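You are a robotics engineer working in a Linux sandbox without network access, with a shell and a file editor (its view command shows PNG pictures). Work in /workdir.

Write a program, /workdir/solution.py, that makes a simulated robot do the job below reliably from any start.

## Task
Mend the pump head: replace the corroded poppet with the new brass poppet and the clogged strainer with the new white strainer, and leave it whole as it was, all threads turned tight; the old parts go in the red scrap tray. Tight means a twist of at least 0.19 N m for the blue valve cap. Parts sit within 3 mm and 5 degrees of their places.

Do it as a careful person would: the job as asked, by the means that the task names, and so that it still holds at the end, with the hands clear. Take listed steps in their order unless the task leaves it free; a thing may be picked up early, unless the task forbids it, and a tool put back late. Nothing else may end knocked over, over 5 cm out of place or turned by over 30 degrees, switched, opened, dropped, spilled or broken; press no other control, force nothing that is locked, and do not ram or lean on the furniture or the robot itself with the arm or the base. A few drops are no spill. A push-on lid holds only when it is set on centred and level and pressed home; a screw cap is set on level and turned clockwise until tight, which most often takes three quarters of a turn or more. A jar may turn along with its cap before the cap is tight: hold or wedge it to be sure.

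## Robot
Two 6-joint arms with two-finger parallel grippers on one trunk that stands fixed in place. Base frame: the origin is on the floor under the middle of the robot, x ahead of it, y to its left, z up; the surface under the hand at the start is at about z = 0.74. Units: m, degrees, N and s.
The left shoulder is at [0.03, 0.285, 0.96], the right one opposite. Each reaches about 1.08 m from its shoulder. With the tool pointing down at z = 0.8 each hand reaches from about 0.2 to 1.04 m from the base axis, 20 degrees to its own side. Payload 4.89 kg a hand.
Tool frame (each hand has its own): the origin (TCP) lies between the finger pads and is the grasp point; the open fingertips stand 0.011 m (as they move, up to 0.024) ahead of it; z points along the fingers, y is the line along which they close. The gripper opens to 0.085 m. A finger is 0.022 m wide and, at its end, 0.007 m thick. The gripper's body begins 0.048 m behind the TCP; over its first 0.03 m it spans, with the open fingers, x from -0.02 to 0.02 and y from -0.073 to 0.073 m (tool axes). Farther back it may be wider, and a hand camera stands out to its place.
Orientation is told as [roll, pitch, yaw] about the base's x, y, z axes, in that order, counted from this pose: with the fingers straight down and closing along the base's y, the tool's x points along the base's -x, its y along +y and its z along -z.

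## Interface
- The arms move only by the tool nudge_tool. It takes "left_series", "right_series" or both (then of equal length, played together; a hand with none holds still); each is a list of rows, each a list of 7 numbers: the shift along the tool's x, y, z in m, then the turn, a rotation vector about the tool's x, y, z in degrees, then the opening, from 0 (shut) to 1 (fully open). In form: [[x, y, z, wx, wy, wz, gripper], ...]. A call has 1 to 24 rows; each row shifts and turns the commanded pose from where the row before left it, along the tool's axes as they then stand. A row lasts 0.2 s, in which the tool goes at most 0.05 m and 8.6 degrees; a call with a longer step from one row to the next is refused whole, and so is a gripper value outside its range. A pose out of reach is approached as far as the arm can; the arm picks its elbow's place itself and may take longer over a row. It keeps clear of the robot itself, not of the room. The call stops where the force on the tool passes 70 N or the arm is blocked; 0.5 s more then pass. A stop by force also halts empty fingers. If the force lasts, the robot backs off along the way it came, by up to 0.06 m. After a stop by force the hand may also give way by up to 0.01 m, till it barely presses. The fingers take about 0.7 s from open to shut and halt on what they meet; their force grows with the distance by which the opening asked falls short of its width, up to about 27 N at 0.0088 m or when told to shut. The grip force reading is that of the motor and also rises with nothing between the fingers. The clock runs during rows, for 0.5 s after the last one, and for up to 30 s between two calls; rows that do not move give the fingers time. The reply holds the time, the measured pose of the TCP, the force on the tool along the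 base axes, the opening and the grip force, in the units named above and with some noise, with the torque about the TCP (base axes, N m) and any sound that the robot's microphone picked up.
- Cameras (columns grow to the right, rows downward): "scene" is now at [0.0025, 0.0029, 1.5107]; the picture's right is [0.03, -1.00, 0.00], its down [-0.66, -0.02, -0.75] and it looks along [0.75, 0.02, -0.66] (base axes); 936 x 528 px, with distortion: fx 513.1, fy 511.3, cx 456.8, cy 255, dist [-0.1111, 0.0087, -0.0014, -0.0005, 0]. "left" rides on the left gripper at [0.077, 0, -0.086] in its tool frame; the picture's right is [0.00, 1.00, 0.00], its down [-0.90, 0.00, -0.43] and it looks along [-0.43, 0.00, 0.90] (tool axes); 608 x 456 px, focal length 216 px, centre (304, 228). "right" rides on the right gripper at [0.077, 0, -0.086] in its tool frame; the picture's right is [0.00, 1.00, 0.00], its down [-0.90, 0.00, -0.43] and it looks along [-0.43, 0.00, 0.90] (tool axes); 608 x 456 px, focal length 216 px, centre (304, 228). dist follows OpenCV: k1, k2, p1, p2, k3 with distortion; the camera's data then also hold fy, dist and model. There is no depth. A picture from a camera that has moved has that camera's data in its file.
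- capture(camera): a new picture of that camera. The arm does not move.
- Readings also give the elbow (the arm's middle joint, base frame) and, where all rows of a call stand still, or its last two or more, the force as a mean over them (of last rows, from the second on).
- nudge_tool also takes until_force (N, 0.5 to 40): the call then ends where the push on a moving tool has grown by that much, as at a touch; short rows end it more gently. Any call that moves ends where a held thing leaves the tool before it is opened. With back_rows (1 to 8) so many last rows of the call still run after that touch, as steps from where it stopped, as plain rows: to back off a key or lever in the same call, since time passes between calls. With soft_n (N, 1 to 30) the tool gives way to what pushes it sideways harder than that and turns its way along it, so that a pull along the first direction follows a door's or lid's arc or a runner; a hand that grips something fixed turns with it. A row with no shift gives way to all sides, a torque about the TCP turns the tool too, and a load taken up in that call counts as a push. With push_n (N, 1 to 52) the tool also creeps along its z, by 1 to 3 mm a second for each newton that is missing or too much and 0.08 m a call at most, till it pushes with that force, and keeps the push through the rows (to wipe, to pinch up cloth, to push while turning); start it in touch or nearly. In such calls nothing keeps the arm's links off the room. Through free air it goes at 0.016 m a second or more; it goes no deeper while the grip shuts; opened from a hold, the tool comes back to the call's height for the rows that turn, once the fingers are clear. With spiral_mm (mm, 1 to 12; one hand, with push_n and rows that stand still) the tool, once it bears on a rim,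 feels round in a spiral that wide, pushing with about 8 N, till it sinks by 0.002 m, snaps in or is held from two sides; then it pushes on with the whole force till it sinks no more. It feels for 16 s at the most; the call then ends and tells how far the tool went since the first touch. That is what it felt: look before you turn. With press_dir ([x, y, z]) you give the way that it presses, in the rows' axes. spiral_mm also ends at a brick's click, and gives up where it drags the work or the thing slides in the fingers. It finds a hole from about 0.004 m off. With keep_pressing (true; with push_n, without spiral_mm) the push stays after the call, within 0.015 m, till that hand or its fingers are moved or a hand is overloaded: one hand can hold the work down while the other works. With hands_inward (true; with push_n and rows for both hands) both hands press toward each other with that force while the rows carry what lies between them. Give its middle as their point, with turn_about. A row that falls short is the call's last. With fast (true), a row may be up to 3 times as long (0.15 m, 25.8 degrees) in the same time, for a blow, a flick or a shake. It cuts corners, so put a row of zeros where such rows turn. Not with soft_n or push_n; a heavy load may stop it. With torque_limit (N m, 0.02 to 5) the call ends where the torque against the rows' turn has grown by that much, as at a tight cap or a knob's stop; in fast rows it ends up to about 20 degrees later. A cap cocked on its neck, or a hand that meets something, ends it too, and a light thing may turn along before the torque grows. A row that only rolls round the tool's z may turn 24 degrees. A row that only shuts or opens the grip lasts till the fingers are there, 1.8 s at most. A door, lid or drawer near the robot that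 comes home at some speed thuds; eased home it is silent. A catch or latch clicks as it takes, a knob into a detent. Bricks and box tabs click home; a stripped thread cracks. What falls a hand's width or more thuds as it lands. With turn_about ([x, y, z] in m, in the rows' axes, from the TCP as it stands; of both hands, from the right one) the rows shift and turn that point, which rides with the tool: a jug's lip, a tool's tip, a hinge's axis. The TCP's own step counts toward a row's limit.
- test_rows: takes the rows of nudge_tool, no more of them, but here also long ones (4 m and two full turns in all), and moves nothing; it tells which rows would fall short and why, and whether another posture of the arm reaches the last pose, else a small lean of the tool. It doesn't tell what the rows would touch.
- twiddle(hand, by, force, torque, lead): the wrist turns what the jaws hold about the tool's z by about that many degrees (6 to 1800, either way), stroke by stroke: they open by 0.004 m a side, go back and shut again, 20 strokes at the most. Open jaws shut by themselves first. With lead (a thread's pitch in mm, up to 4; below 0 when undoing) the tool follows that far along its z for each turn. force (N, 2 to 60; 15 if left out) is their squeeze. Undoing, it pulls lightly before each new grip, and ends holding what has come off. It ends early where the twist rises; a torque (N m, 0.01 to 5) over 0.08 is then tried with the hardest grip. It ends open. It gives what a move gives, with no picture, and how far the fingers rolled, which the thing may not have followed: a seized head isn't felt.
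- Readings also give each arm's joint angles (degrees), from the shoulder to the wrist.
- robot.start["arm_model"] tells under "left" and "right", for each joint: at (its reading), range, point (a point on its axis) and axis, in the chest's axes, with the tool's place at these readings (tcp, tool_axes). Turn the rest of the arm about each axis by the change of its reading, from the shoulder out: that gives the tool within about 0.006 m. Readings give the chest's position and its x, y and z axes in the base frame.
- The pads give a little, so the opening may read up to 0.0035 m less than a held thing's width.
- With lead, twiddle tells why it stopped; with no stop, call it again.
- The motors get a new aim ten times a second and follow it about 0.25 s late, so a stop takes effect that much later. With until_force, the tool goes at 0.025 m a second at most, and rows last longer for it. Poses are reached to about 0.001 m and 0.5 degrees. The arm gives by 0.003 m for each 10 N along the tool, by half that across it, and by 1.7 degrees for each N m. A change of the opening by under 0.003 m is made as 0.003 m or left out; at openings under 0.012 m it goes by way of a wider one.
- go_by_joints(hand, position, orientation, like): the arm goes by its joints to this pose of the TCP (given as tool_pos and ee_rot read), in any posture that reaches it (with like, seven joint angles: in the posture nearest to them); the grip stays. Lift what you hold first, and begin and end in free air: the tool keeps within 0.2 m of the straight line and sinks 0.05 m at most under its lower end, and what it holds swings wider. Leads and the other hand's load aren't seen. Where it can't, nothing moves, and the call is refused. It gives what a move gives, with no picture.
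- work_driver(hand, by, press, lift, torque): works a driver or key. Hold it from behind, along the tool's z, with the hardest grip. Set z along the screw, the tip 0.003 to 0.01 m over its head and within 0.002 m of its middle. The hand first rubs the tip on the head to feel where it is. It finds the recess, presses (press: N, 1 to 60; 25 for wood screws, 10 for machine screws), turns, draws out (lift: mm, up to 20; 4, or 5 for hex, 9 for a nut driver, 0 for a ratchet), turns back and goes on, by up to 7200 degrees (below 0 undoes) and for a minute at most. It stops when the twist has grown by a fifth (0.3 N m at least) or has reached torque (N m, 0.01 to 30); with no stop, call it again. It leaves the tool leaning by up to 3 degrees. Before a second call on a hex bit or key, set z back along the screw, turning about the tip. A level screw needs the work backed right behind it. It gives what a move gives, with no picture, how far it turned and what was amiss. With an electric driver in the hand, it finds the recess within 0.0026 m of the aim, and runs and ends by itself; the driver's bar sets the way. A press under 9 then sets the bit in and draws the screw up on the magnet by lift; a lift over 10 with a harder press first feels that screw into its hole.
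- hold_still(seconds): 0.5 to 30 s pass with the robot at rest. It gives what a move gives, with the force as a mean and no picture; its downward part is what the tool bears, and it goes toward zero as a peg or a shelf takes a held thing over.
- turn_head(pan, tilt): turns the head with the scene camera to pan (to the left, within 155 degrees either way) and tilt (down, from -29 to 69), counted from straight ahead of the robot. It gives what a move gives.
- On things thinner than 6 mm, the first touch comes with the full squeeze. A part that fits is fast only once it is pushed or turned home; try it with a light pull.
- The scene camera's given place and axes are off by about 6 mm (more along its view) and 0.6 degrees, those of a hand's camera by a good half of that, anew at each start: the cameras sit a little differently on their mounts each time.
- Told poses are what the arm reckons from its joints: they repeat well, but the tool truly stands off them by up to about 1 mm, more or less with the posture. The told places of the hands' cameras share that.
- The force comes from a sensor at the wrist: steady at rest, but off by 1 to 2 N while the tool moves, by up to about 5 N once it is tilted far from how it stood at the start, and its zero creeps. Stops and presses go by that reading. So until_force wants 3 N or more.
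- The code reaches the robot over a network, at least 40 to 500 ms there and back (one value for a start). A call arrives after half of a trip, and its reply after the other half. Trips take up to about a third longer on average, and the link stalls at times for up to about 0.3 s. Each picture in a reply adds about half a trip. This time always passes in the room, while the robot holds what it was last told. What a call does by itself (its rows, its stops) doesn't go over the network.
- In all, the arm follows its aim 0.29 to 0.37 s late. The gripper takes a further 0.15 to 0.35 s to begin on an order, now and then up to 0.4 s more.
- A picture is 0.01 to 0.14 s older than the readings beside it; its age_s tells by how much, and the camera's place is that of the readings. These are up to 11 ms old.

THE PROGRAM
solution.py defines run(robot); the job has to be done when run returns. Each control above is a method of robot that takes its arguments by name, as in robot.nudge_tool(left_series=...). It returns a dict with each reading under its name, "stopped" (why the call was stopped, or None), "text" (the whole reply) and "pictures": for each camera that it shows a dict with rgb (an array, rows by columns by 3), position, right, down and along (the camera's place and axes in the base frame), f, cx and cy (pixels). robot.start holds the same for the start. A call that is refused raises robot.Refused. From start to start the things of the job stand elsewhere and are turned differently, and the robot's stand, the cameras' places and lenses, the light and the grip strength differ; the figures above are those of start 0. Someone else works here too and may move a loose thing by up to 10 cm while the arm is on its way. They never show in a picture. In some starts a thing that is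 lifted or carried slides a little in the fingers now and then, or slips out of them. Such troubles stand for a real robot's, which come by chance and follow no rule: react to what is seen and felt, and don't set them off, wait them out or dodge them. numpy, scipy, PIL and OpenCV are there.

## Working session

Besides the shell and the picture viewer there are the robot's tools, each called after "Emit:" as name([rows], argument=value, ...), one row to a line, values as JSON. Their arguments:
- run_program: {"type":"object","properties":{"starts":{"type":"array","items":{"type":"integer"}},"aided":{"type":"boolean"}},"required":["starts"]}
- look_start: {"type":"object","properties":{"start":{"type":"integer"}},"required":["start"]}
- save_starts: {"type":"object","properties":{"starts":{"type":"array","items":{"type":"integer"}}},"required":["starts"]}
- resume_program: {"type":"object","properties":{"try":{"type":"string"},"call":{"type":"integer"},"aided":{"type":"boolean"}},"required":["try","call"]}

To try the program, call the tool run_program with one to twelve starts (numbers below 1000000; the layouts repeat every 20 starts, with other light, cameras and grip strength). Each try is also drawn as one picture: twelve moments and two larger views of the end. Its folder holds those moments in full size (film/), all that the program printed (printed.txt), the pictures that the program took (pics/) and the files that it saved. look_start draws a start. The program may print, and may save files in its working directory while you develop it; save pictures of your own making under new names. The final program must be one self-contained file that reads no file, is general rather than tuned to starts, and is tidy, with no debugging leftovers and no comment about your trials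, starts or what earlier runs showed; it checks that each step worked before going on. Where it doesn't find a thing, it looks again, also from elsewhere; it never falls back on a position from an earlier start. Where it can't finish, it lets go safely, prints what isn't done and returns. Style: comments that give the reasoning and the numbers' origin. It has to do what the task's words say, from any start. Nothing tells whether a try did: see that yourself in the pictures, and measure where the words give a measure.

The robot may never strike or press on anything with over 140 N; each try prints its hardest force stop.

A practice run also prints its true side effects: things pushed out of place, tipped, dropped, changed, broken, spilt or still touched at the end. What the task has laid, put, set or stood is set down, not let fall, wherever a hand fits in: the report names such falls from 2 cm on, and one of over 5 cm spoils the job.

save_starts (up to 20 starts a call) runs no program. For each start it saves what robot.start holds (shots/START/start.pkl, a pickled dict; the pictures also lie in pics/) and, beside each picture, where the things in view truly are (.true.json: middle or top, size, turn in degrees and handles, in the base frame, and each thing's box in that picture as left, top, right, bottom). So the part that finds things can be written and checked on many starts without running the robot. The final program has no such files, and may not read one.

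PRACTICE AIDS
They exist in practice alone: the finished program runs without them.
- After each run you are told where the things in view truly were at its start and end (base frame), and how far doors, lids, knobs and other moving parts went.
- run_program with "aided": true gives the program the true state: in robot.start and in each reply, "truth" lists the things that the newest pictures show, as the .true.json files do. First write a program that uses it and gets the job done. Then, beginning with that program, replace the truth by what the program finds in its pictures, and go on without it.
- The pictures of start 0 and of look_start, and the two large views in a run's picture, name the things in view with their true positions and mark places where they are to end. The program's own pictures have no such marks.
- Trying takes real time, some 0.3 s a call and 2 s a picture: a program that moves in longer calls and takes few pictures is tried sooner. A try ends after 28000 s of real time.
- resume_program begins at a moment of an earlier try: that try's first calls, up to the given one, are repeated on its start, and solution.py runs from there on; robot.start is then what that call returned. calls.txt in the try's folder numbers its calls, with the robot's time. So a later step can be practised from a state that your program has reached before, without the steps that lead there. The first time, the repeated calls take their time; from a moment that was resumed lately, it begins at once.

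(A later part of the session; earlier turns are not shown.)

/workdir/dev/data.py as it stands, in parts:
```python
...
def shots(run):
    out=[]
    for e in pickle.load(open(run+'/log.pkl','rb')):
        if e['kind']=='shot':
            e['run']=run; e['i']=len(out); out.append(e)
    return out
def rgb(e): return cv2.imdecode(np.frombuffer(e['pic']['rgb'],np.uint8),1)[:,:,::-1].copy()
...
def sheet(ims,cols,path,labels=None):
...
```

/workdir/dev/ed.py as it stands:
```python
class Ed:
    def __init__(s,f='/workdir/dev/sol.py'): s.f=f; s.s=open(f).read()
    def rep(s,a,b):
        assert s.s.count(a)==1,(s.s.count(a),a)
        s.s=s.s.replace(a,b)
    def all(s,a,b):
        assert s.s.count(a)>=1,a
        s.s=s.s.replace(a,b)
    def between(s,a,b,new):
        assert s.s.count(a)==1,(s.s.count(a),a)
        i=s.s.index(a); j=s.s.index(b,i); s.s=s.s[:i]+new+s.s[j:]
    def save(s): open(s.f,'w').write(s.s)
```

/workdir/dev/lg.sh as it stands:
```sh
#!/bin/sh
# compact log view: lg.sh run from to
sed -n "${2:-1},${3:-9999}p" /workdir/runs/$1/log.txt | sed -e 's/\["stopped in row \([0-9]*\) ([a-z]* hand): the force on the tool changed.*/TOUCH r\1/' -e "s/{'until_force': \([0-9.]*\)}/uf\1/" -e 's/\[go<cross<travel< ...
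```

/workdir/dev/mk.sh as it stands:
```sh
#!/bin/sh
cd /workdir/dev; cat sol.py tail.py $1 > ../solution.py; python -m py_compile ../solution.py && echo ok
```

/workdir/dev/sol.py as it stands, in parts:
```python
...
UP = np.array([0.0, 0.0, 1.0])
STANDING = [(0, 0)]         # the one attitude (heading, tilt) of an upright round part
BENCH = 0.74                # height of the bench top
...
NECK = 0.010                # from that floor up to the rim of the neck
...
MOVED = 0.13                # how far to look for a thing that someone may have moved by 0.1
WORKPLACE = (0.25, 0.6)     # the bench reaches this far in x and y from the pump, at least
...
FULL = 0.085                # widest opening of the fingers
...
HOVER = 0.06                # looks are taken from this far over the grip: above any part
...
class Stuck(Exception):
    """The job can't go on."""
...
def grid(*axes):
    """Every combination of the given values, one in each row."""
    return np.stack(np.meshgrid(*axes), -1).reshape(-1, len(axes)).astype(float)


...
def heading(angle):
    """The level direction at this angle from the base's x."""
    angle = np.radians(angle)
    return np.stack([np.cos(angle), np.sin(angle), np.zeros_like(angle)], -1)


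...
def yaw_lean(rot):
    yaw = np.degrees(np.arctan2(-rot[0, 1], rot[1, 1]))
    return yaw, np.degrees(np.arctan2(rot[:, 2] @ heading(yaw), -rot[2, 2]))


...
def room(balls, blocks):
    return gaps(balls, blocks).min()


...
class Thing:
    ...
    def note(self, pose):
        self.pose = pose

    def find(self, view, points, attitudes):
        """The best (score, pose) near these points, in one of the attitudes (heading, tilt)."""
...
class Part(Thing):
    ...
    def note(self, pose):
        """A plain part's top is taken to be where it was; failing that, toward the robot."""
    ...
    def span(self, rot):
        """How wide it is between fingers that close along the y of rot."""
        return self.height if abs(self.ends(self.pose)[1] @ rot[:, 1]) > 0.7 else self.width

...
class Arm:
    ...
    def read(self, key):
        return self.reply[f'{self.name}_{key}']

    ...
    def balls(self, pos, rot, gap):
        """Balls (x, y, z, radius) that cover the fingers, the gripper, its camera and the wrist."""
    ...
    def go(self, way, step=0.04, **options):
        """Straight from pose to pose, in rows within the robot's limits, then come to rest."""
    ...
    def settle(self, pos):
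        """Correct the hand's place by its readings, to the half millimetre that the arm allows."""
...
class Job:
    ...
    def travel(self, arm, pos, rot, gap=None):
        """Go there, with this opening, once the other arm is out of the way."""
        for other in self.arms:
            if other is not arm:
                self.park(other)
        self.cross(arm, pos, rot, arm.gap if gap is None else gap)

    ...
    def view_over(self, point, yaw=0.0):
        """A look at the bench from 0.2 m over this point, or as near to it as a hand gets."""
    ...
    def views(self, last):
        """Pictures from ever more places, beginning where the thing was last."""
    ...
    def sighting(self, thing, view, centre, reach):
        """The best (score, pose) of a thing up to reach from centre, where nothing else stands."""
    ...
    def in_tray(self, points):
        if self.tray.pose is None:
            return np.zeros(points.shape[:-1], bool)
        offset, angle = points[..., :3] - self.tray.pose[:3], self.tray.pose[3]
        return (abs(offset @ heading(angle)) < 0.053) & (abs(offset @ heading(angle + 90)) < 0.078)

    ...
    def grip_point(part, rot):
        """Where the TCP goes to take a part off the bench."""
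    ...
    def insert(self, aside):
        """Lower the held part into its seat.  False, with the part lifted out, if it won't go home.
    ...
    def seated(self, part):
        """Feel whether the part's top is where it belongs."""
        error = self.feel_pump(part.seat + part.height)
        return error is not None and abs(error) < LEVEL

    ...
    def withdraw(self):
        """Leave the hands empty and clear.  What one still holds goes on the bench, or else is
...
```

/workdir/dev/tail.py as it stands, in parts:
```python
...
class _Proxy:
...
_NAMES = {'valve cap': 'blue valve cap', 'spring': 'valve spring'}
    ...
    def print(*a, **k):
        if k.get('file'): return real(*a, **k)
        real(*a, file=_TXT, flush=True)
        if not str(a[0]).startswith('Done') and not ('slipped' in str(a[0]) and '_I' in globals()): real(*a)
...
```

```bash
cd /workdir/dev; grep "find leaflet" ../runs/028_start7/log.txt ../runs/029_start3/log.txt | cut -c1-130; n=$(grep -n "FELL clog" ../runs/028_start7/log.txt | head -1 | cut -d: -f1); W=140 ./lg.sh 028_start7 $n $((n+70)) | grep "find\|SHOT" | awk '/SHOT/{s=$3" "$4; next} {print s, $0}' | cut -c1-130 | awk 'NR%2==0'; tail -22 ../runs/029_start3/log.txt | grep find | cut -c1-130; ls *.py
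```

```text
../runs/028_start7/log.txt:     find leaflet 1.14 [ 1.2295  0.0664  0.74   11.7667  0.    ]  cpu 1.7
../runs/029_start3/log.txt:     find leaflet 1.18 [1.1813 0.1775 0.74   9.5853 0.    ]  cpu 1.7
SHOT#16 right      find clogged strainer 0.12 [ 0.7661 -0.0685  0.74   92.0726 90.    ] err [-298.9  -39.5] tilt 90 cpu 0.7
SHOT#17 right      find clogged strainer 0.87 [  1.0649  -0.0267   0.74   105.4333  90.    ] err [-0.1  2.3] tilt 90 cpu 1.4
SHOT#18 right      find clogged strainer 0.00 None  cpu 0.0
SHOT#19 right      find clogged strainer 0.96 [  1.0641  -0.0291   0.74   103.1014  90.    ] err [-0.9 -0.1] tilt 90 cpu 1.3
SHOT#20 right      find clogged strainer 0.00 None  cpu 0.0
SHOT#21 right      find clogged strainer 0.18 [ 0.8363 -0.3008  0.744   2.4925 90.    ] err [-228.7 -271.8] tilt 90 cpu 1.2
SHOT#22 scene      find clogged strainer 0.73 [  1.0585  -0.0382   0.74   105.4147  90.    ] err [-6.5 -9.2] tilt 90 cpu 1.6
SHOT#23 right      find clogged strainer 0.00 None  cpu 0.0
SHOT#24 left      find clogged strainer 0.48 [  1.0621  -0.0152   0.74   116.2     90.    ] err [-2.9 13.8] tilt 90 cpu 1.3
SHOT#25 right      find clogged strainer 0.00 None  cpu 0.0
SHOT#26 left      find clogged strainer 0.22 [  1.0716  -0.0528   0.74   128.368   90.    ] err [  6.6 -23.8] tilt 90 cpu 1.3
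SHOT#27 left      find clogged strainer 0.38 [ 1.0681 -0.0642  0.74   50.2979 90.    ] err [  3.1 -35.2] tilt 90 cpu 1.4
SHOT#28 right      find clogged strainer 0.00 None  cpu 0.0
SHOT#29 left      find clogged strainer 0.22 [ 1.0958 -0.3231  0.74   39.928  90.    ] err [  30.8 -294.1] tilt 90 cpu 1.4
SHOT#30 right      find clogged strainer 0.21 [ 0.8935 -0.2118  0.744  88.848  90.    ] err [-171.5 -182.8] tilt 90 cpu 1.4
SHOT#31 right      find clogged strainer 0.19 [  1.0085  -0.6031   0.74   116.368   90.    ] err [ -56.5 -574.1] tilt 90 cpu 1.4
     find clogged strainer 0.15 [0.7655 0.072  0.74   0.     0.    ] err [-291.5  -11. ] tilt 90 cpu 0.2
     find clogged strainer 0.15 [  0.7654   0.0719   0.74   -18.5402 180.    ] err [-291.6  -11.1] tilt 90 cpu 0.7
     find clogged strainer 0.39 [1.054  0.0821 0.74   0.     0.    ] err [-3.  -0.9] tilt 90 cpu 0.3
     find clogged strainer 1.12 [ 1.0568  0.0843  0.74   71.152  90.    ] err [-0.2  1.3] tilt 90 cpu 1.3
     find clogged strainer 0.42 [1.0576 0.0776 0.74   0.     0.    ] err [ 0.6 -5.4] tilt 90 cpu 0.2
     find clogged strainer 0.66 [ 1.0566  0.0841  0.74   70.     90.    ] err [-0.4  1.1] tilt 90 cpu 0.3
b1.py
b2.py
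b3.py
b4.py
b5.py
b6.py
c1.py
cal.py
common.py
crop.py
data.py
e1.py
e2.py
e3.py
e4.py
e5.py
e6.py
ed.py
g1.py
g2.py
g3.py
g4.py
g5.py
g6.py
geo.py
inj.py
inj2.py
lib.py
lod.py
mont.py
off.py
pk.py
proto.py
slides.py
sm.py
sol.py
sol_v1.py
sol_v2.py
sol_v3.py
sol_v4.py
st.py
t1.py
t2.py
t3.py
t4.py
t4r.py
t5.py
t6.py
t7.py
t8.py
t9.py
tail.py
tip.py
u1.py
u2.py
u3.py
v1.py
v2.py
vis.py
w1.py
w2.py
w3.py
w4.py
w5.py
w6.py
w7.py
w8.py
```

```bash
cd /workdir/dev; n=$(grep -n "FELL spring" ../runs/029_start8/log.txt | head -1 | cut -d: -f1); W=140 ./lg.sh 029_start8 $((n+34)) $((n+80)) | grep -v "\[T<\|park" | head -40; cat data.py | head -30
```

```text
     find spring 0.23 [  0.7457  -0.5218   0.74   140.2765  90.    ] err [ -93.3 -521.8] tilt 0 cpu 0.6
128 0.0 SHOT#26 left [view_over<views<search]
     find spring 0.53 [0.8781 0.249  0.74   0.     0.    ] err [ 39.1 249. ] tilt 0 cpu 0.8
     find spring 0.45 [ 0.9914  0.2551  0.74   50.     90.    ] err [152.4 255.1] tilt 0 cpu 3.2
130 0.0 SHOT#27 left [view_over<search<carry]
     find spring 0.69 [0.8768 0.2316 0.74   0.     0.    ] err [ 37.8 231.6] tilt 0 cpu 0.3
     find spring 0.23 [  0.8983   0.2803   0.74   144.6371  90.    ] err [ 59.3 280.3] tilt 0 cpu 0.6
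Done: take out the spring.
133 340.7 r x2 [0.8417, -0.0001, 0.9298] [0.1, 0.3, -0.1] F[-0.5, 0.0, 0.1] Tz 0.01 op 0.0364  [go<settle<over_pump<take_from_pump<carry] 
134 341.8 r x2 [0.8396, -0.0009, 0.9298] [0.1, 0.3, -0.1] F[-0.5, -0.6, -0.2] Tz -0.01 op 0.0364  [go<settle<over_pump<take_from_pump<carry]
135 344.3 r x6 [0.8393, -0.0011, 0.8925] [0.1, 0.3, -0.1] F[0.3, 0.2, 0.8] Tz 0.01 op 0.0364 uf6 [go<rise<over_pump<take_from_pump<carry] 
136 345.8 r x1 [0.8393, -0.0011, 0.8926] [0.1, 0.3, -0.1] F[0.2, 0.1, 0.8] Tz 0.01 op 0.0192  [grip<close_on<take_from_pump<carry] 
137 347.1 r x1 [0.8396, -0.001, 0.8914] [0.1, 0.3, -0.1] F[-0.5, -0.2, 1.1] Tz 0.01 op 0.0359  [grip<close_on<take_from_pump<carry] 
138 348.7 r x4 [0.8397, -0.001, 0.9318] [0.1, 0.3, -0.1] F[0.0, 0.2, 0.4] Tz -0.01 op 0.0359  [go<rise<take_from_pump<carry] 
140 0.0 SHOT#28 right [view_over<search<carry]
     find corroded poppet 0.10 [0.907  0.0434 0.74   0.     0.    ] err [67.  43.4] tilt 0 cpu 0.3
     find corroded poppet 0.26 [  0.902    0.0402   0.74    86.5667 100.    ] err [62.  40.2] tilt 0 cpu 1.8
142 0.0 SHOT#29 right [view_over<views<search]
     find corroded poppet 0.09 [ 0.5895 -0.0925  0.74    0.      0.    ] err [-250.5  -92.5] tilt 0 cpu 0.5
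     find corroded poppet 0.16 [  0.9165   0.0267   0.74    66.391  100.    ] err [76.5 26.7] tilt 0 cpu 4.0
144 0.0 SHOT#30 right [view_over<views<search]
     find corroded poppet 0.10 [0.8296 0.1106 0.74   0.     0.    ] err [-10.4 110.6] tilt 0 cpu 0.5
     find corroded poppet 0.13 [  0.594    0.0977   0.74    71.3133 100.    ] err [-246.    97.7] tilt 0 cpu 3.9
146 0.0 SHOT#31 right [view_over<views<search]
     find corroded poppet 0.13 [0.7523 0.0354 0.74   0.     0.    ] err [-87.7  35.4] tilt 0 cpu 0.7
     find corroded poppet 0.15 [  0.7661  -0.0466   0.74   179.0208 100.    ] err [-73.9 -46.6] tilt 0 cpu 3.8
148 0.0 SHOT#32 scene [head_view<views<search<carry]
     find corroded poppet 0.10 [ 0.7398 -0.5457  0.74    0.      0.    ] err [-100.2 -545.7] tilt 0 cpu 1.5
     find corroded poppet 0.22 [  1.0058   0.0273   0.74   190.1987 100.    ] err [165.8  27.3] tilt 0 cpu 4.4
150 0.0 SHOT#33 left [view_over<views<search]
     find corroded poppet 0.10 [1.0178 0.0782 0.74   0.     0.    ] err [177.8  78.2] tilt 0 cpu 0.5
     find corroded poppet 0.19 [  1.0248   0.0636   0.74   206.7667 100.    ] err [184.8  63.6] tilt 0 cpu 3.8
152 0.0 SHOT#34 left [view_over<views<search]
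     find corroded poppet 0.10 [ 1.0888 -0.128   0.74    0.      0.    ] err [ 248.8 -128. ] tilt 0 cpu 0.5
     find corroded poppet 0.21 [  0.935   -0.0626   0.74   290.6653 100.    ] err [ 95.  -62.6] tilt 0 cpu 3.9
import pickle,glob,cv2,numpy as np
def shots(run):
    out=[]
    for e in pickle.load(open(run+'/log.pkl','rb')):
        if e['kind']=='shot':
            e['run']=run; e['i']=len(out); out.append(e)
    return out
def rgb(e): return cv2.imdecode(np.frombuffer(e['pic']['rgb'],np.uint8),1)[:,:,::-1].copy()
def truth(e,name):
    for t in e['truth']:
        if t['name']==name and 'centre' in t: return t
RUNS=sorted(glob.glob('/workdir/runs/00[89]_*'))
def sheet(ims,cols,path,labels=None):
    h=max(i.shape[0] for i in ims); w=max(i.shape[1] for i in ims)
    W=np.zeros((h*((len(ims)+cols-1)//cols),w*cols,3),np.uint8)
    for k,i in enumerate(ims):
        i=np.ascontiguousarray(i)
        if labels: cv2.putText(i,str(labels[k]),(2,11),0,0.38,(255,255,0),1,cv2.LINE_AA)
        W[(k//cols)*h:(k//cols)*h+i.shape[0],(k%cols)*w:(k%cols)*w+i.shape[1]]=i
    cv2.imwrite(path,W[:,:,::-1])
```

```bash
cd /workdir/dev; python - <<'E'
from ed import Ed
e=Ed()
e.between("        fit = thing.find(view, points, STANDING)\n        if thing.fell","    # ------------------------------------------------------------ taking".replace("    # ------------------------------------------------------------ taking","    def in_tray(self"),'''        score, pose = thing.find(view, points, STANDING)
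        if thing.fell or score < thing.enough:
            fallen = thing.find(view, points, thing.fallen)
            if fallen[0] > score + 0.05:        # with its free heading it fits anything that much better
                score, pose = fallen
        if pose is None or room(np.array([[*pose[:3], 0]]), blocks) <= 0:    # drawn onto something else
            return 0.0, None
        return score, pose

    def spot(self, thing, view, centre, reach=MOVED, share=1.0):
        """Look for a thing near centre and note where it is.  False if it isn't seen."""
        score, pose = self.sighting(thing, view, centre, reach)
        if score < share * thing.enough:
            return False
        thing.note(pose)
        thing.place = 'tray' if self.in_tray(pose) else 'bench'
        return True

    def search(self, thing):
        """Find a thing.  Away from where it was, it has to show at one place in two pictures."""
        last = thing.pose
        if last is not None and self.spot(thing, self.view_over(last, next(self.sides)), last):
            return
        for view in self.views(last):
            score, pose = self.sighting(thing, view, self.well, WORKPLACE)
            if score > 0.7 * thing.enough:
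                share = max(0.8, 2 - score / thing.enough)      # the two have to be enough on average
                if any(self.spot(thing, self.view_over(pose, yaw), pose, 0.03, share) for yaw in (45, -45)):
                    return
        # A part may also have fallen back onto the pump, or right into its seat.
        if thing is not self.tray and thing.fell and self.lodged(thing):
            thing.place = 'neck'
        elif thing is not self.tray and self.seated(thing):
            thing.place = 'pump'
        else:
            raise Stuck(f'the {thing.name} is nowhere to be seen')

    def lodged(self, part):
        """Whether the part leans out of the pump's neck, its foot on the well's floor or up to the rim.

        That leaves its height open, so it is looked at from three sides.  It shows less well than
        on the bench; the pump's own edges make a score of up to 0.2.
        """
        angle, out, up, tilt = grid(np.arange(0, 360, 6), np.arange(0.004, 0.037, 0.003),
                                    [0, NECK / 2, NECK], np.arange(30, 91, 12)).T
        leaning = np.c_[self.well + heading(angle) * out[:, None] + UP * up[:, None], angle, tilt]
        poses = np.vstack([[*self.well + UP * part.seat, 0, 0], leaning])   # the first is its seat
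        scores = np.mean([part.score(self.view_over(self.well, yaw), poses, 7) for yaw in (-120, 120, 0)], 0)
        part.pose = poses[scores.argmax()]
        return scores.argmax() > 0 and scores.max() > 0.23

''')
e.rep('''def clear_of(width):''','''def way_out(rot):
    """The way between a grip and the look before it: straight up, or along fingers that lean far."""
    return UP if abs(yaw_lean(rot)[1]) < 30 else -rot[:, 2]


def clear_of(width):''')
e.rep("[26, 12, 0, -12, -26])","[26, 12, 0, -12, -26, -45])")
e.rep("[0, 8, 14, 20, 26, -12, -24])","[0, 8, 14, 20, 26, -12, -24, -45])")
e.rep("""            gap = room(np.vstack([arm.balls(pos, rot, width) for width in (span, clear_of(span))]), blocks)
""","""            stages = [(pos, span), (pos, clear_of(span)), (pos + HOVER * way_out(rot), clear_of(span))]
            gap = room(np.vstack([arm.balls(at, rot, width) for at, width in stages]), blocks)
""")
e.rep("""        self.travel(arm, self.grip_point(part, rot) + shift + UP * HOVER, rot, clear_of(part.span(rot)))
""","""        back = HOVER * way_out(rot)
        self.travel(arm, self.grip_point(part, rot) + shift + back, rot, clear_of(part.span(rot)))
""")
e.rep("""        arm.go([(pos + UP * (HOVER - 0.015), rot)])
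        arm.settle(pos + UP * (HOVER - 0.015))
""","""        arm.go([(pos + 0.75 * back, rot)])
        arm.settle(pos + 0.75 * back)
""")
e.save()
E
grep -n "resume\|arm_model" *.py | grep -v "^sol" | head -5; tail -4 ../runs/029_start3/calls.txt; grep -n "Stopped" -B3 ../runs/029_start3/log.txt | cut -c1-150;  grep -n "Stopped" -B12 ../runs/029_start4/log.txt | grep -v find | cut -c1-150; tail -12 ../runs/029_start4/calls.txt
```

```text
proto.py:17:        s.base=np.array(robot.start['arm_model'][name]['point'][0])+robot.start['chest position']
146 346.1 s capture
147 347.9 s nudge_tool
148 349.4 s nudge_tool
149 354.5 s nudge_tool
201-146 0.0 SHOT#35 left [picture<look<view_over<search<carry]
202-     find clogged strainer 0.42 [1.0576 0.0776 0.74   0.     0.    ] err [ 0.6 -5.4] tilt 90 cpu 0.2
203-     find clogged strainer 0.66 [ 1.0566  0.0841  0.74   70.     90.    ] err [-0.4  1.1] tilt 90 cpu 0.3
204:Stopped: no hand can get at the clogged strainer.  Not done: scrap the clogged strainer; take out the spring; scrap the corroded poppet; fit the b
355-242 0.0 SHOT#65 right [picture<look<view_over<lodged<search]
356-243 719.4 r x24 [0.8397, -0.0519, 0.9379] [-0.1, -0.1, 44.8] F[0.3, -0.9, 0.6] Tz 0.03 op 0.0848  [go<cross<travel<view_over<lodged] 
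357-244 722.7 r x13 [0.8396, -0.0518, 0.9388] [-0.1, 0.1, 120.2] F[0.1, -0.3, 0.8] Tz 0.04 op 0.0848  [go<cross<travel<view_over<lodged] 
358-245 0.0 SHOT#66 right [picture<look<view_over<lodged<search]
359-246 728.4 r x20 [0.8397, -0.0516, 0.9391] [-0.1, -0.1, 0.1] F[0.2, -0.3, 0.3] Tz 0.04 op 0.0848  [go<cross<travel<view_over<lodged] 
360-247 0.0 SHOT#67 right [picture<look<view_over<lodged<search]
361-LODGED spring False best 0.26 seat -0.00 [-0.019 -0.011  0.023] [210.  42.]
362-248 730.6 r x3 [0.8393, -0.0518, 0.9599] [-0.1, -0.2, 0.1] F[0.3, -0.9, 0.1] Tz 0.02 op 0.0  [go<cross<travel<feel_top<feel_pump] 
363-249 731.5 r x1 [0.8393, -0.0518, 0.9601] [-0.1, -0.2, 0.1] F[0.0, -0.6, -0.2] Tz 0.03 op 0.0  [grip<feel_top<feel_pump<seated<search] 
364-250 732.6 r x2 [0.8404, -0.0519, 0.9611] [-0.1, -0.2, 0.1] F[-0.4, -0.7, 0.3] Tz 0.05 op 0.0  [go<settle<feel_top<feel_pump<seated] 
365-251 736.9 r x19 [0.8402, -0.0518, 0.9159] [-0.1, -0.2, 0.1] F[-0.6, -0.2, 1.3] Tz 0.03 op 0.0 {'until_force': 4.0} [go<rise<feel_down<feel_top<fee
366-252 738.6 r x5 [0.8401, -0.0521, 0.961] [-0.1, -0.2, 0.1] F[0.1, -0.3, -0.2] Tz 0.02 op 0.0  [go<rise<feel_top<feel_pump<seated] 
367:Stopped: the spring is nowhere to be seen.  Not done: take out the spring; scrap the corroded poppet; fit the brass poppet; refit the spring; fit 
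242 712.9 s capture
243 719.4 s nudge_tool
244 722.7 s nudge_tool
245 722.8 s capture
246 728.4 s nudge_tool
247 728.5 s capture
248 730.6 s nudge_tool
249 731.5 s nudge_tool
250 732.6 s nudge_tool
251 736.9 s nudge_tool
252 738.6 s nudge_tool
253 744.0 s nudge_tool
```

```bash
cd /workdir/dev; cat > res.py <<'E'
# res.py run 'python statements' : builds an experiment that goes on from the end of that run with the job's state rebuilt
import sys,pickle,re,glob,numpy as np
run=sys.argv[1]
L=pickle.load(open(f'/workdir/runs/{run}/log.pkl','rb'))
start=pickle.load(open(glob.glob('/workdir/shots/*/start.pkl')[0],'rb'))
mount={c:[e for e in L if e['kind']=='shot' and e['cam']==c][-1]['mount'].tolist() for c in ('left','right')}
txt=open(f'/workdir/runs/{run}/log.txt').read()
def pose(name): return [float(x) for x in re.findall(r'find '+name+r' [\d.]+ \[([^\]]*)\]',txt)[-1].split()]
truth={}
for e in L:
    if e['kind']=='shot':
        for t in e['truth']:
            if 'centre' in t: truth[t['name']]=list(t['centre'])
tray=truth['red scrap tray']
feel=[e for e in L if e['kind']=='move' and 'measure_pump' in e['tag']+'measure_pump' and 'feel_down' in e['tag']][0]
print(f'''
def _experiment(robot):
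    robot.start=dict(robot.start,arm_model={ {k:{'point':[list(map(float,v['point'][0]))]} for k,v in start['arm_model'].items() if k in ('left','right')} })
    job=Job(robot); mount={mount}; truth={truth}
    for arm in job.arms: arm.camera=np.array(mount[arm.name]); arm.gap=min(FULL,arm.read('opening'))
    job.main=[a for a in job.arms if a.name=={feel['hand']!r}][0]
    job.well=np.array({feel['reply'][feel['hand']+'_tool_pos'][:2]}+[0.852]); job.leaflet.pose=np.array({pose('leaflet')}); job.tray.pose=np.array({pose('scrap tray')})
    for part in job.parts:
        c=np.array(truth.get(_NAMES.get(part.name,part.name),[*job.well[:2],1]))
        part.pose=np.array([*c[:2],BENCH,0,0]); part.place='pump' if c[2]>0.85 else 'tray' if job.in_tray(part.pose) else 'bench'
    try:
        {sys.argv[2]}
        print('ALL DONE')
    except Stuck as s: print('STUCK',s)
    job.withdraw()
''')
E
python res.py 029_start3 "p=job.old_strainer; p.lose(job.well); p.fell=True; job.carry(p,'tray')" > r1.py; ./mk.sh r1.py; cut -c1-220 r1.py
```

```text
ok

def _experiment(robot):
    robot.start=dict(robot.start,arm_model={'left': {'point': [[0.06, 0.42, 0.0]]}, 'right': {'point': [[0.06, -0.42, 0.0]]}})
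    job=Job(robot); mount={'left': [0.07852779324596837, -0.0032867891703543253, -0.08901820327841355], 'right': [0.07141200136657161, -0.0002414719999999983, -0.08395333913685281]}; truth={'brass poppet': [0.733, 0.068,
    for arm in job.arms: arm.camera=np.array(mount[arm.name]); arm.gap=min(FULL,arm.read('opening'))
    job.main=[a for a in job.arms if a.name=='left'][0]
    job.well=np.array([0.8408, 0.0505]+[0.852]); job.leaflet.pose=np.array([1.1813, 0.1775, 0.74, 9.5853, 0.0]); job.tray.pose=np.array([0.8684, -0.2201, 0.74, 0.4925, 0.0])
    for part in job.parts:
        c=np.array(truth.get(_NAMES.get(part.name,part.name),[*job.well[:2],1]))
        part.pose=np.array([*c[:2],BENCH,0,0]); part.place='pump' if c[2]>0.85 else 'tray' if job.in_tray(part.pose) else 'bench'
    try:
        p=job.old_strainer; p.lose(job.well); p.fell=True; job.carry(p,'tray')
        print('ALL DONE')
    except Stuck as s: print('STUCK',s)
    job.withdraw()
```

Emit:
resume_program(try="029_start3", call=145, aided=true)

```text
start 3: the program ran to its end; ended at 428 s after 38 calls; force stops 0; side effects: none; picture: runs/030_start3/film.png
truly, at the start (base frame, m): brass poppet middle [0.733, 0.068, 0.76], turned -102.0 degrees; white strainer middle [0.799, 0.37, 0.763], turned 96.0 degrees; blue valve cap middle [0.84, 0.05, 0.881], turned -90.0 degrees; red scrap tray top [0.87, -0.22, 0.744], turned -90.0 degrees
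truly, at the end (base frame, m): brass poppet middle [0.733, 0.068, 0.76], turned -102.0 degrees; valve spring middle [0.841, 0.05, 0.878], turned -87.0 degrees; white strainer middle [0.799, 0.37, 0.763], turned 96.0 degrees; blue valve cap middle [0.829, 0.252, 0.764], turned -9.0 degrees; corroded poppet middle [0.84, 0.05, 0.872], turned -90.0 degrees; clogged strainer middle [0.867, -0.201, 0.764], turned -89.0 degrees; red scrap tray top [0.87, -0.22, 0.744], turned -90.0 degrees
ALL DONE
calls 38 cpu 15
```

```bash
cd /workdir/dev; W=150 ./lg.sh 030_start3 | grep -v "park\|find" | sed -n 9,32p; python res.py 029_start4 "p=job.spring; p.lose(job.well); p.fell=True; print(job.lodged(p),p.pose); p.place='neck'; job.carry(p,'bench'); job.carry(job.old_poppet,'tray')" > r1.py; ./mk.sh r1.py
```

```text
9 362.9 l x2 [1.0295, 0.1067, 0.797] [-0.1, 45.0, 140.3] F[-0.6, 0.6, -1.1] Tz 0.11 op 0.0712  [go<take_from_bench<carry] 
10 365.5 l x7 [1.0538, 0.0863, 0.7647] [-0.2, 45.0, 140.3] F[-1.4, 0.7, -0.4] Tz 0.14 op 0.0712 uf6 [go<take_from_bench<carry] 
11 366.8 l x1 [1.0549, 0.0865, 0.7644] [-0.2, 45.0, 140.3] F[-0.5, 0.4, -1.5] Tz 0.14 op 0.0565  [grip<close_on<take_from_bench<carry] 
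12 368.4 l x5 [1.0542, 0.0862, 0.8247] [-0.2, 45.0, 140.3] F[-0.4, 0.5, -1.7] Tz 0.07 op 0.0565  [go<rise<take_from_bench<carry] 
13 375.3 l x21 [0.7123, -0.1857, 0.8232] [-0.1, 44.9, 49.5] F[-0.2, -2.4, 0.5] Tz -0.06 op 0.0565  [T<set_down<carry] 
14 0.0 SHOT#4 left [anything_moved<set_down<carry]
15 377.7 l x5 [0.7125, -0.1858, 0.7905] [-0.2, 44.9, 49.5] F[-0.6, -2.2, 0.9] Tz -0.01 op 0.0565 uf4.0 [go<set_down<carry] 
16 380.6 l x20 [0.7132, -0.1854, 0.764] [-0.1, 44.9, 49.5] F[-0.2, -2.2, 1.3] Tz -0.04 op 0.0565 uf4.0 [go<rise<feel_down<set_down<carry] TOUCH r12
17 381.8 l x1 [0.7132, -0.1854, 0.764] [-0.1, 44.8, 49.5] F[-0.3, -2.3, 1.2] Tz -0.03 op 0.0707  [grip<release<set_down<carry] 
18 383.7 l x6 [0.7263, -0.1699, 0.8355] [-0.2, 44.8, 49.5] F[-0.5, -2.0, 0.9] Tz -0.01 op 0.0707  [go<release<set_down<carry] 
21 394.5 r x15 [0.7105, -0.1881, 0.9397] [0.0, 0.0, -29.9] F[0.4, -0.5, 0.3] Tz 0.0 op 0.0853  [T<view_over<search] 
22 0.0 SHOT#5 right [view_over<search<carry]
23 399.1 r x7 [0.7107, -0.1762, 0.8255] [0.0, -25.9, -21.1] F[0.2, -0.4, 0.0] Tz 0.04 op 0.0645  [T<take_from_bench<carry] 
24 0.0 SHOT#6 right [take_from_bench<carry]
25 401.6 r x2 [0.7109, -0.1761, 0.8109] [0.0, -25.8, -21.1] F[-0.2, 0.3, -0.2] Tz -0.01 op 0.0645  [go<take_from_bench<carry] 
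26 404.2 r x7 [0.7108, -0.1762, 0.7656] [0.0, -25.8, -21.1] F[-0.1, 0.1, -0.1] Tz 0.0 op 0.0645 uf6 [go<take_from_bench<carry] 
27 406.3 r x1 [0.7108, -0.1762, 0.7655] [0.0, -25.8, -21.1] F[-0.1, 0.5, 0.0] Tz -0.02 op 0.0395  [grip<close_on<take_from_bench<carry] 
28 407.9 r x5 [0.7108, -0.1761, 0.8261] [0.0, -25.8, -21.1] F[0.5, 0.0, -1.3] Tz -0.02 op 0.0395  [go<rise<take_from_bench<carry] 
29 410.7 r x9 [0.8646, -0.2051, 0.8297] [0.2, -26.0, 0.5] F[0.0, -0.2, -1.4] Tz 0.02 op 0.0395  [T<set_down<carry] 
30 0.0 SHOT#7 right [anything_moved<set_down<carry]
31 413.5 r x5 [0.8646, -0.2051, 0.7972] [0.2, -26.0, 0.5] F[0.0, -0.6, -0.2] Tz 0.07 op 0.0395 uf4.0 [go<set_down<carry] 
32 416.6 r x20 [0.8643, -0.2048, 0.7697] [0.2, -26.0, 0.5] F[0.7, 0.3, 0.4] Tz -0.02 op 0.0395 uf4.0 [go<rise<feel_down<set_down<carry] TOUCH r12
33 417.9 r x1 [0.8643, -0.2048, 0.7697] [0.2, -26.0, 0.5] F[0.4, 0.1, -0.4] Tz -0.01 op 0.0645  [grip<release<set_down<carry] 
34 419.5 r x5 [0.8644, -0.2049, 0.8193] [0.2, -26.0, 0.5] F[0.0, -0.4, -1.4] Tz 0.01 op 0.0645  [go<release<set_down<carry] 
ok
```

Emit:
resume_program(try="029_start4", call=247, aided=true)

```text
start 4: the program ran to its end; ended at 817 s after 36 calls; force stops 0; side effects: none; picture: runs/031_start4/film.png
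truly, at the start (base frame, m): brass poppet middle [0.849, 0.082, 0.76], turned -12.0 degrees; white strainer middle [0.928, 0.082, 0.763], turned -63.0 degrees; blue valve cap middle [0.84, -0.05, 0.881], turned -90.0 degrees; red scrap tray top [0.87, -0.32, 0.744], turned -90.0 degrees; red scrap tray middle [0.87, -0.32, 0.757], turned -90.0 degrees
truly, at the end (base frame, m): brass poppet middle [0.849, 0.082, 0.76], turned -12.0 degrees; valve spring middle [0.728, -0.209, 0.756], turned -176.0 degrees; white strainer middle [0.928, 0.082, 0.763], turned -63.0 degrees; blue valve cap middle [0.69, -0.051, 0.764], turned -10.0 degrees; corroded poppet middle [0.871, -0.352, 0.764], turned -90.0 degrees; clogged strainer middle [0.869, -0.29, 0.767], turned -83.0 degrees; red scrap tray top [0.87, -0.32, 0.744], turned -90.0 degrees
True [  0.8212  -0.0645   0.857  216.      54.    ]
ALL DONE
calls 36 cpu 12
```

```bash
cd /workdir/dev; sed -i 's/^_SEED=1/_SEED=2/' inj2.py; ./mk.sh inj2.py
```

```text
ok
```

Emit:
run_program(starts=[12,13,14,15,16,17,18,19,20,21,22,23], aided=true)

```text
start 12: the program ran to its end; ended at 799 s after 340 calls; force stops 0; side effects: none; picture: runs/032_start12/film.png
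truly, at the start (base frame, m): brass poppet middle [0.686, 0.04, 0.76], turned 128.0 degrees; white strainer middle [0.952, 0.145, 0.763], turned 143.0 degrees; blue valve cap middle [0.84, -0.1, 0.881], turned -90.0 degrees; red scrap tray top [0.87, -0.37, 0.744], turned -90.0 degrees
truly, at the end (base frame, m): brass poppet middle [0.839, -0.1, 0.872], turned 129.0 degrees; valve spring middle [0.84, -0.1, 0.878], turned -75.0 degrees; white strainer middle [0.839, -0.101, 0.875], turned -124.0 degrees; blue valve cap middle [0.84, -0.1, 0.881], turned -6.0 degrees; corroded poppet middle [0.869, -0.4, 0.764], turned -180.0 degrees; clogged strainer middle [0.858, -0.348, 0.767], turned 64.0 degrees; red scrap tray top [0.87, -0.37, 0.744], turned -90.0 degrees
calls 340 cpu 73

start 13: the program ran to its end; ended at 725 s after 322 calls; force stops 0; side effects: none; picture: runs/032_start13/film.png
truly, at the start (base frame, m): brass poppet middle [0.671, 0.031, 0.76], turned 11.0 degrees; white strainer middle [0.748, 0.218, 0.763], turned -143.0 degrees; blue valve cap middle [0.84, -0.05, 0.881], turned -90.0 degrees; red scrap tray top [0.87, -0.32, 0.744], turned -90.0 degrees
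truly, at the end (base frame, m): white strainer middle [0.84, -0.05, 0.875], turned -143.0 degrees; blue valve cap middle [0.84, -0.05, 0.881], turned -4.0 degrees; corroded poppet middle [0.87, -0.35, 0.764], turned -1.0 degrees; clogged strainer middle [0.895, -0.308, 0.767], turned -90.0 degrees; red scrap tray top [0.87, -0.32, 0.744], turned -90.0 degrees
calls 322 cpu 85

start 14: the program ran to its end; ended at 573 s after 255 calls; force stops 0; side effects: none; picture: runs/032_start14/film.png
truly, at the start (base frame, m): brass poppet middle [0.747, -0.032, 0.76], turned -51.0 degrees; white strainer middle [0.923, 0.131, 0.763], turned 147.0 degrees; blue valve cap middle [0.84, 0.0, 0.881], turned -90.0 degrees; red scrap tray top [0.87, -0.27, 0.744], turned -90.0 degrees
truly, at the end (base frame, m): white strainer middle [0.84, -0.001, 0.875], turned 146.0 degrees; blue valve cap middle [0.84, 0.0, 0.881], turned -3.0 degrees; corroded poppet middle [0.87, -0.242, 0.764], turned 173.0 degrees; clogged strainer middle [0.869, -0.301, 0.767], turned -90.0 degrees; red scrap tray top [0.87, -0.27, 0.744], turned -90.0 degrees
calls 255 cpu 43

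start 15: the program ran to its end; ended at 637 s after 246 calls; force stops 0; side effects: none; picture: runs/032_start15/film.png
truly, at the start (base frame, m): brass poppet middle [0.827, 0.28, 0.76], turned -13.0 degrees; white strainer middle [0.694, 0.208, 0.763], turned -100.0 degrees; blue valve cap middle [0.84, 0.0, 0.881], turned -90.0 degrees; red scrap tray top [0.87, -0.27, 0.744], turned -90.0 degrees
truly, at the end (base frame, m): brass poppet middle [0.827, 0.28, 0.76], turned -13.0 degrees; valve spring middle [0.84, 0.0, 0.878], turned -90.0 degrees; white strainer middle [0.694, 0.208, 0.763], turned -100.0 degrees; blue valve cap middle [0.689, 0.001, 0.764], turned -142.0 degrees; corroded poppet middle [0.84, 0.0, 0.872], turned -90.0 degrees; clogged strainer middle [0.842, -0.069, 0.825], turned -90.0 degrees; red scrap tray top [0.87, -0.27, 0.744], turned -90.0 degrees
Stopped: the clogged strainer is nowhere to be seen.  Not done: scrap the clogged strainer; take out the spring; scrap the corroded poppet; fit the brass poppet; refit the spring; fit the white strainer; screw the cap tight; see that the old parts are in the tray.
calls 246 cpu 85

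start 16: the program ran to its end; ended at 814 s after 340 calls; force stops 0; side effects: none; picture: runs/032_start16/film.png
truly, at the start (base frame, m): brass poppet middle [0.827, 0.272, 0.76], turned 169.0 degrees; white strainer middle [0.81, 0.177, 0.763], turned 96.0 degrees; blue valve cap middle [0.84, 0.0, 0.881], turned -90.0 degrees; red scrap tray top [0.87, -0.27, 0.744], turned -90.0 degrees
truly, at the end (base frame, m): white strainer middle [0.839, -0.001, 0.875], turned 96.0 degrees; blue valve cap middle [0.84, 0.0, 0.881], turned -42.0 degrees; corroded poppet middle [0.907, -0.291, 0.753], turned 59.0 degrees; clogged strainer middle [0.868, -0.285, 0.767], turned -90.0 degrees; red scrap tray top [0.87, -0.271, 0.744], turned -90.0 degrees
calls 340 cpu 92

start 17: the program ran to its end; ended at 380 s after 159 calls; force stops 0; side effects: none; picture: runs/032_start17/film.png
truly, at the start (base frame, m): brass poppet middle [0.735, 0.02, 0.76], turned 34.0 degrees; white strainer middle [0.79, 0.172, 0.763], turned -16.0 degrees; blue valve cap middle [0.84, 0.0, 0.881], turned -90.0 degrees; red scrap tray top [0.87, -0.27, 0.744], turned -90.0 degrees; red scrap tray middle [0.87, -0.27, 0.757], turned -90.0 degrees
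truly, at the end (base frame, m): brass poppet middle [0.774, 0.009, 0.754], turned 77.0 degrees; valve spring middle [0.701, 0.052, 0.749], turned -96.0 degrees; white strainer middle [0.79, 0.172, 0.763], turned -16.0 degrees; blue valve cap middle [0.691, -0.079, 0.764], turned -11.0 degrees; corroded poppet middle [0.867, -0.241, 0.764], turned -178.0 degrees; clogged strainer middle [0.868, -0.286, 0.767], turned -90.0 degrees; red scrap tray top [0.87, -0.27, 0.744], turned -90.0 degrees
Stopped: no hand can get at the brass poppet.  Not done: fit the brass poppet; refit the spring; fit the white strainer; screw the cap tight; see that the old parts are in the tray.
calls 159 cpu 35

start 18: the program ran to its end; ended at 255 s after 110 calls; force stops 0; side effects: none; picture: runs/032_start18/film.png
truly, at the start (base frame, m): brass poppet middle [0.839, 0.178, 0.76], turned 96.0 degrees; white strainer middle [0.917, 0.095, 0.763], turned 146.0 degrees; blue valve cap middle [0.84, -0.05, 0.881], turned -90.0 degrees; red scrap tray top [0.87, -0.32, 0.744], turned -90.0 degrees
truly, at the end (base frame, m): brass poppet middle [0.839, 0.178, 0.76], turned 96.0 degrees; white strainer middle [0.917, 0.095, 0.763], turned 146.0 degrees; blue valve cap middle [0.691, -0.051, 0.764], turned -10.0 degrees; corroded poppet middle [0.84, -0.05, 0.872], turned -90.0 degrees; clogged strainer middle [0.849, -0.038, 0.892], turned -83.0 degrees; red scrap tray top [0.87, -0.32, 0.744], turned -90.0 degrees
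Stopped: no hand can get at the clogged strainer.  Not done: scrap the clogged strainer; take out the spring; scrap the corroded poppet; fit the brass poppet; refit the spring; fit the white strainer; screw the cap tight; see that the old parts are in the tray.
calls 110 cpu 24

start 19: the program ran to its end; ended at 348 s after 138 calls; force stops 0; side effects: none; picture: runs/032_start19/film.png
truly, at the start (base frame, m): brass poppet middle [0.718, 0.03, 0.76], turned 124.0 degrees; white strainer middle [0.81, 0.12, 0.763], turned 101.0 degrees; blue valve cap middle [0.84, -0.05, 0.881], turned -90.0 degrees; red scrap tray top [0.87, -0.32, 0.744], turned -90.0 degrees
truly, at the end (base frame, m): brass poppet middle [0.718, 0.03, 0.76], turned 124.0 degrees; white strainer middle [0.81, 0.12, 0.763], turned 101.0 degrees; blue valve cap middle [0.129, -0.14, 0.074], turned 6.0 degrees; clogged strainer middle [0.84, -0.05, 0.875], turned -90.0 degrees; red scrap tray top [0.87, -0.32, 0.744], turned -90.0 degrees
Stopped: the valve cap is nowhere to be seen.  Not done: take off the cap; scrap the clogged strainer; take out the spring; scrap the corroded poppet; fit the brass poppet; refit the spring; fit the white strainer; screw the cap tight; see that the old parts are in the tray.
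calls 138 cpu 47

start 20: the program ran to its end; ended at 887 s after 373 calls; force stops 0; side effects: none; picture: runs/032_start20/film.png
truly, at the start (base frame, m): brass poppet middle [0.742, 0.006, 0.76], turned -29.0 degrees; white strainer middle [0.864, 0.215, 0.763], turned -144.0 degrees; blue valve cap middle [0.84, 0.0, 0.881], turned -90.0 degrees; red scrap tray top [0.87, -0.27, 0.744], turned -90.0 degrees
truly, at the end (base frame, m): white strainer middle [0.84, -0.001, 0.875], turned -145.0 degrees; blue valve cap middle [0.84, 0.0, 0.881], turned -7.0 degrees; corroded poppet middle [0.869, -0.3, 0.764], turned 0.0 degrees; clogged strainer middle [0.869, -0.24, 0.767], turned -91.0 degrees; red scrap tray top [0.87, -0.27, 0.744], turned -90.0 degrees
calls 373 cpu 100

start 21: the program ran to its end; ended at 778 s after 330 calls; force stops 0; side effects: none; picture: runs/032_start21/film.png
truly, at the start (base frame, m): brass poppet middle [0.873, 0.258, 0.76], turned 50.0 degrees; white strainer middle [0.766, 0.254, 0.763], turned -147.0 degrees; blue valve cap middle [0.84, 0.1, 0.881], turned -90.0 degrees; red scrap tray top [0.87, -0.17, 0.744], turned -90.0 degrees
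truly, at the end (base frame, m): white strainer middle [0.84, 0.1, 0.875], turned -147.0 degrees; blue valve cap middle [0.84, 0.1, 0.881], turned 17.0 degrees; corroded poppet middle [0.87, -0.141, 0.764], turned 153.0 degrees; clogged strainer middle [0.869, -0.201, 0.767], turned -57.0 degrees; red scrap tray top [0.87, -0.17, 0.744], turned -90.0 degrees
calls 330 cpu 75

start 22: the program ran to its end; ended at 4320 s after 1398 calls; force stops 0; side effects: none; picture: runs/032_start22/film.png
truly, at the start (base frame, m): brass poppet middle [0.732, 0.16, 0.76], turned 56.0 degrees; white strainer middle [0.781, 0.103, 0.763], turned 72.0 degrees; blue valve cap middle [0.89, 0.15, 0.881], turned -90.0 degrees; red scrap tray top [0.92, -0.12, 0.744], turned -90.0 degrees
truly, at the end (base frame, m): brass poppet middle [0.732, 0.16, 0.76], turned 56.0 degrees; white strainer middle [0.781, 0.103, 0.763], turned 72.0 degrees; blue valve cap middle [0.881, 0.214, 0.826], turned -10.0 degrees; clogged strainer middle [0.89, 0.15, 0.875], turned -90.0 degrees; red scrap tray top [0.92, -0.12, 0.744], turned -90.0 degrees
Stopped: the valve cap could not be brought to the bench.  Not done: take off the cap; scrap the clogged strainer; take out the spring; scrap the corroded poppet; fit the brass poppet; refit the spring; fit the white strainer; screw the cap tight; see that the old parts are in the tray.
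calls 1398 cpu 776

start 23: the program ran to its end; ended at 1040 s after 440 calls; force stops 0; side effects: none; picture: runs/032_start23/film.png
truly, at the start (base frame, m): brass poppet middle [0.733, 0.068, 0.76], turned -102.0 degrees; white strainer middle [0.799, 0.37, 0.763], turned 96.0 degrees; blue valve cap middle [0.84, 0.05, 0.881], turned -90.0 degrees; red scrap tray top [0.87, -0.22, 0.744], turned -90.0 degrees
truly, at the end (base frame, m): blue valve cap middle [0.84, 0.05, 0.881], turned -98.0 degrees; corroded poppet middle [0.869, -0.251, 0.764], turned -180.0 degrees; clogged strainer middle [0.87, -0.191, 0.767], turned -24.0 degrees; red scrap tray top [0.87, -0.22, 0.744], turned -90.0 degrees
calls 440 cpu 119
```

```bash
cd /workdir/dev; for s in 12 13 14 15 16 17 18 19 20 21 22 23; do echo "== $s $(grep -c INJECT ../runs/032_start$s/log.txt)"; grep "FELL\|LODGED" ../runs/032_start$s/log.txt | head -4| cut -c1-130; done; tail -14 ../runs/032_start18/log.txt | grep "find\|SHOT" | cut -c1-140; tail -14 ../runs/032_start17/log.txt | grep "find\|SHOT" | cut -c1-140
python - <<'E'
import cv2,glob,numpy as np,sys
sys.path.insert(0,'/workdir/dev')
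from data import *
ims=[]
for s,k in ((15,-1),(15,-3),(22,-1),(22,-3),(17,-1),(18,-1)):
    e=shots(f'/workdir/runs/032_start{s}')[k]
    ims.append(cv2.resize(rgb(e)[60:360,134:474],None,fx=1.3,fy=1.3,interpolation=cv2.INTER_CUBIC))
sheet(ims,3,'/workdir/dev/lodged.png')
E
```

```text
== 12 2
FELL clogged strainer from [ 0.014 -0.138  0.056] to [ 0.018 -0.247  0.027] tilt 180
FELL white strainer from [-0.013  0.08   0.107] to [-0.014  0.274  0.023] tilt 180
== 13 3
FELL spring from [-0.063  0.035  0.07 ] to [-0.088  0.146  0.009] tilt 90
FELL spring from [-0.044 -0.04   0.101] to [-0.073 -0.073  0.009] tilt 90
FELL spring from [-0.085 -0.079  0.02 ] to [-0.116 -0.103  0.016] tilt 0
== 14 1
FELL spring from [-0.099 -0.144 -0.007] to [-0.079 -0.116  0.016] tilt 0
== 15 2
FELL valve cap from [-0.     0.     0.097] to [-0.     0.     0.147] tilt 0
LODGED valve cap False best 0.83 seat 0.83 [0.    0.    0.034] [0. 0.]
FELL clogged strainer from [ 0.01  -0.087  0.067] to [ 0.002 -0.069  0.085] tilt 0
LODGED clogged strainer False best 0.12 seat 0.00 [0.003 0.003 0.03 ] [42. 30.]
== 16 3
FELL valve cap from [-0.084  0.     0.071] to [-0.149 -0.006  0.024] tilt 180
FELL spring from [-0.128  0.1   -0.021] to [-0.105  0.081  0.016] tilt 0
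FELL corroded poppet from [ 0.01  -0.074  0.052] to [ 0.067 -0.291  0.013] tilt 101
== 17 3
FELL spring from [-0.086  0.066  0.018] to [-0.139  0.053  0.009] tilt 90
FELL brass poppet from [-0.03   0.006  0.08 ] to [-0.137  0.015  0.02 ] tilt 0
FELL brass poppet from [-0.115  0.012  0.002] to [-0.066  0.01   0.014] tilt 81
== 18 1
FELL clogged strainer from [ 0.005 -0.045  0.114] to [0.01  0.012 0.152] tilt 50
== 19 1
FELL valve cap from [-0.075 -0.01   0.111] to [-0.711 -0.09  -0.666] tilt 90
LODGED valve cap False best 0.16 seat 0.07 [0.003 0.006 0.04 ] [60. 30.]
== 20 3
FELL clogged strainer from [-0.     0.     0.095] to [-0.001  0.     0.135] tilt 0
LODGED clogged strainer False best 0.74 seat 0.74 [0.    0.    0.023] [0. 0.]
FELL brass poppet from [-0.049  0.004  0.08 ] to [-0.072  0.004  0.02 ] tilt 0
FELL spring from [-0.097  0.059  0.009] to [-0.116  0.048  0.009] tilt 90
== 21 3
FELL clogged strainer from [-0.085 -0.215  0.016] to [-0.066 -0.169  0.023] tilt 0
FELL corroded poppet from [-0.046 -0.264 -0.007] to [-0.08  -0.271  0.02 ] tilt 0
FELL valve cap from [-0.075  0.     0.113] to [-0.089 -0.     0.024] tilt 0
FELL valve cap from [-0.082  0.     0.07 ] to [-0.085  0.001  0.024] tilt 0
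== 22 1
FELL valve cap from [-0.005  0.1    0.047] to [-0.009  0.064  0.086] tilt 6
LODGED valve cap True best 0.34 seat 0.05 [ 0.003 -0.006  0.04 ] [300.  30.]
LODGED valve cap True best 0.25 seat 0.07 [ 0.003 -0.006  0.04 ] [300.  30.]
LODGED valve cap True best 0.25 seat 0.05 [ 0.003 -0.006  0.04 ] [300.  30.]
== 23 3
FELL valve cap from [-0.    -0.     0.112] to [-0.    -0.     0.147] tilt 0
LODGED valve cap False best 0.82 seat 0.82 [0.    0.    0.034] [0. 0.]
FELL valve cap from [-0.006  0.12   0.035] to [-0.004  0.236  0.029] tilt 90
FELL clogged strainer from [-0.054 -0.12   0.048] to [-0.096 -0.124  0.023] tilt 180
105 0.0 SHOT#18 right [picture<look<view_over<views<search]
     find clogged strainer 0.41 [ 0.9068 -0.0348  0.74    0.      0.    ] err [57.8  3.2] tilt 50 cpu 0.3
     find clogged strainer 0.57 [  0.912   -0.032    0.74   136.6013  90.    ] err [63.  6.] tilt 50 cpu 1.4
107 0.0 SHOT#19 right [picture<look<view_over<search<carry]
     find clogged strainer 0.09 [ 0.9347 -0.0055  0.74    0.      0.    ] err [85.7 32.5] tilt 50 cpu 0.2
     find clogged strainer 0.14 [  0.9369  -0.0082   0.74   136.5622  90.    ] err [87.9 29.8] tilt 50 cpu 0.3
109 0.0 SHOT#20 right [picture<look<view_over<search<carry]
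     find clogged strainer 0.50 [ 0.9026 -0.038   0.74    0.      0.    ] err [53.6  0. ] tilt 50 cpu 0.2
     find clogged strainer 0.58 [  0.9221  -0.0573   0.74   123.9555  90.    ] err [ 73.1 -19.3] tilt 50 cpu 0.3
156 0.0 SHOT#24 left [picture<look<view_over<search<carry]
     find brass poppet 0.31 [0.763  0.0106 0.74   0.     0.    ] err [-11.    1.6] tilt 81 cpu 0.3
     find brass poppet 0.46 [  0.7732   0.0087   0.74    -4.28   100.    ] err [-0.8 -0.3] tilt 81 cpu 2.4
```

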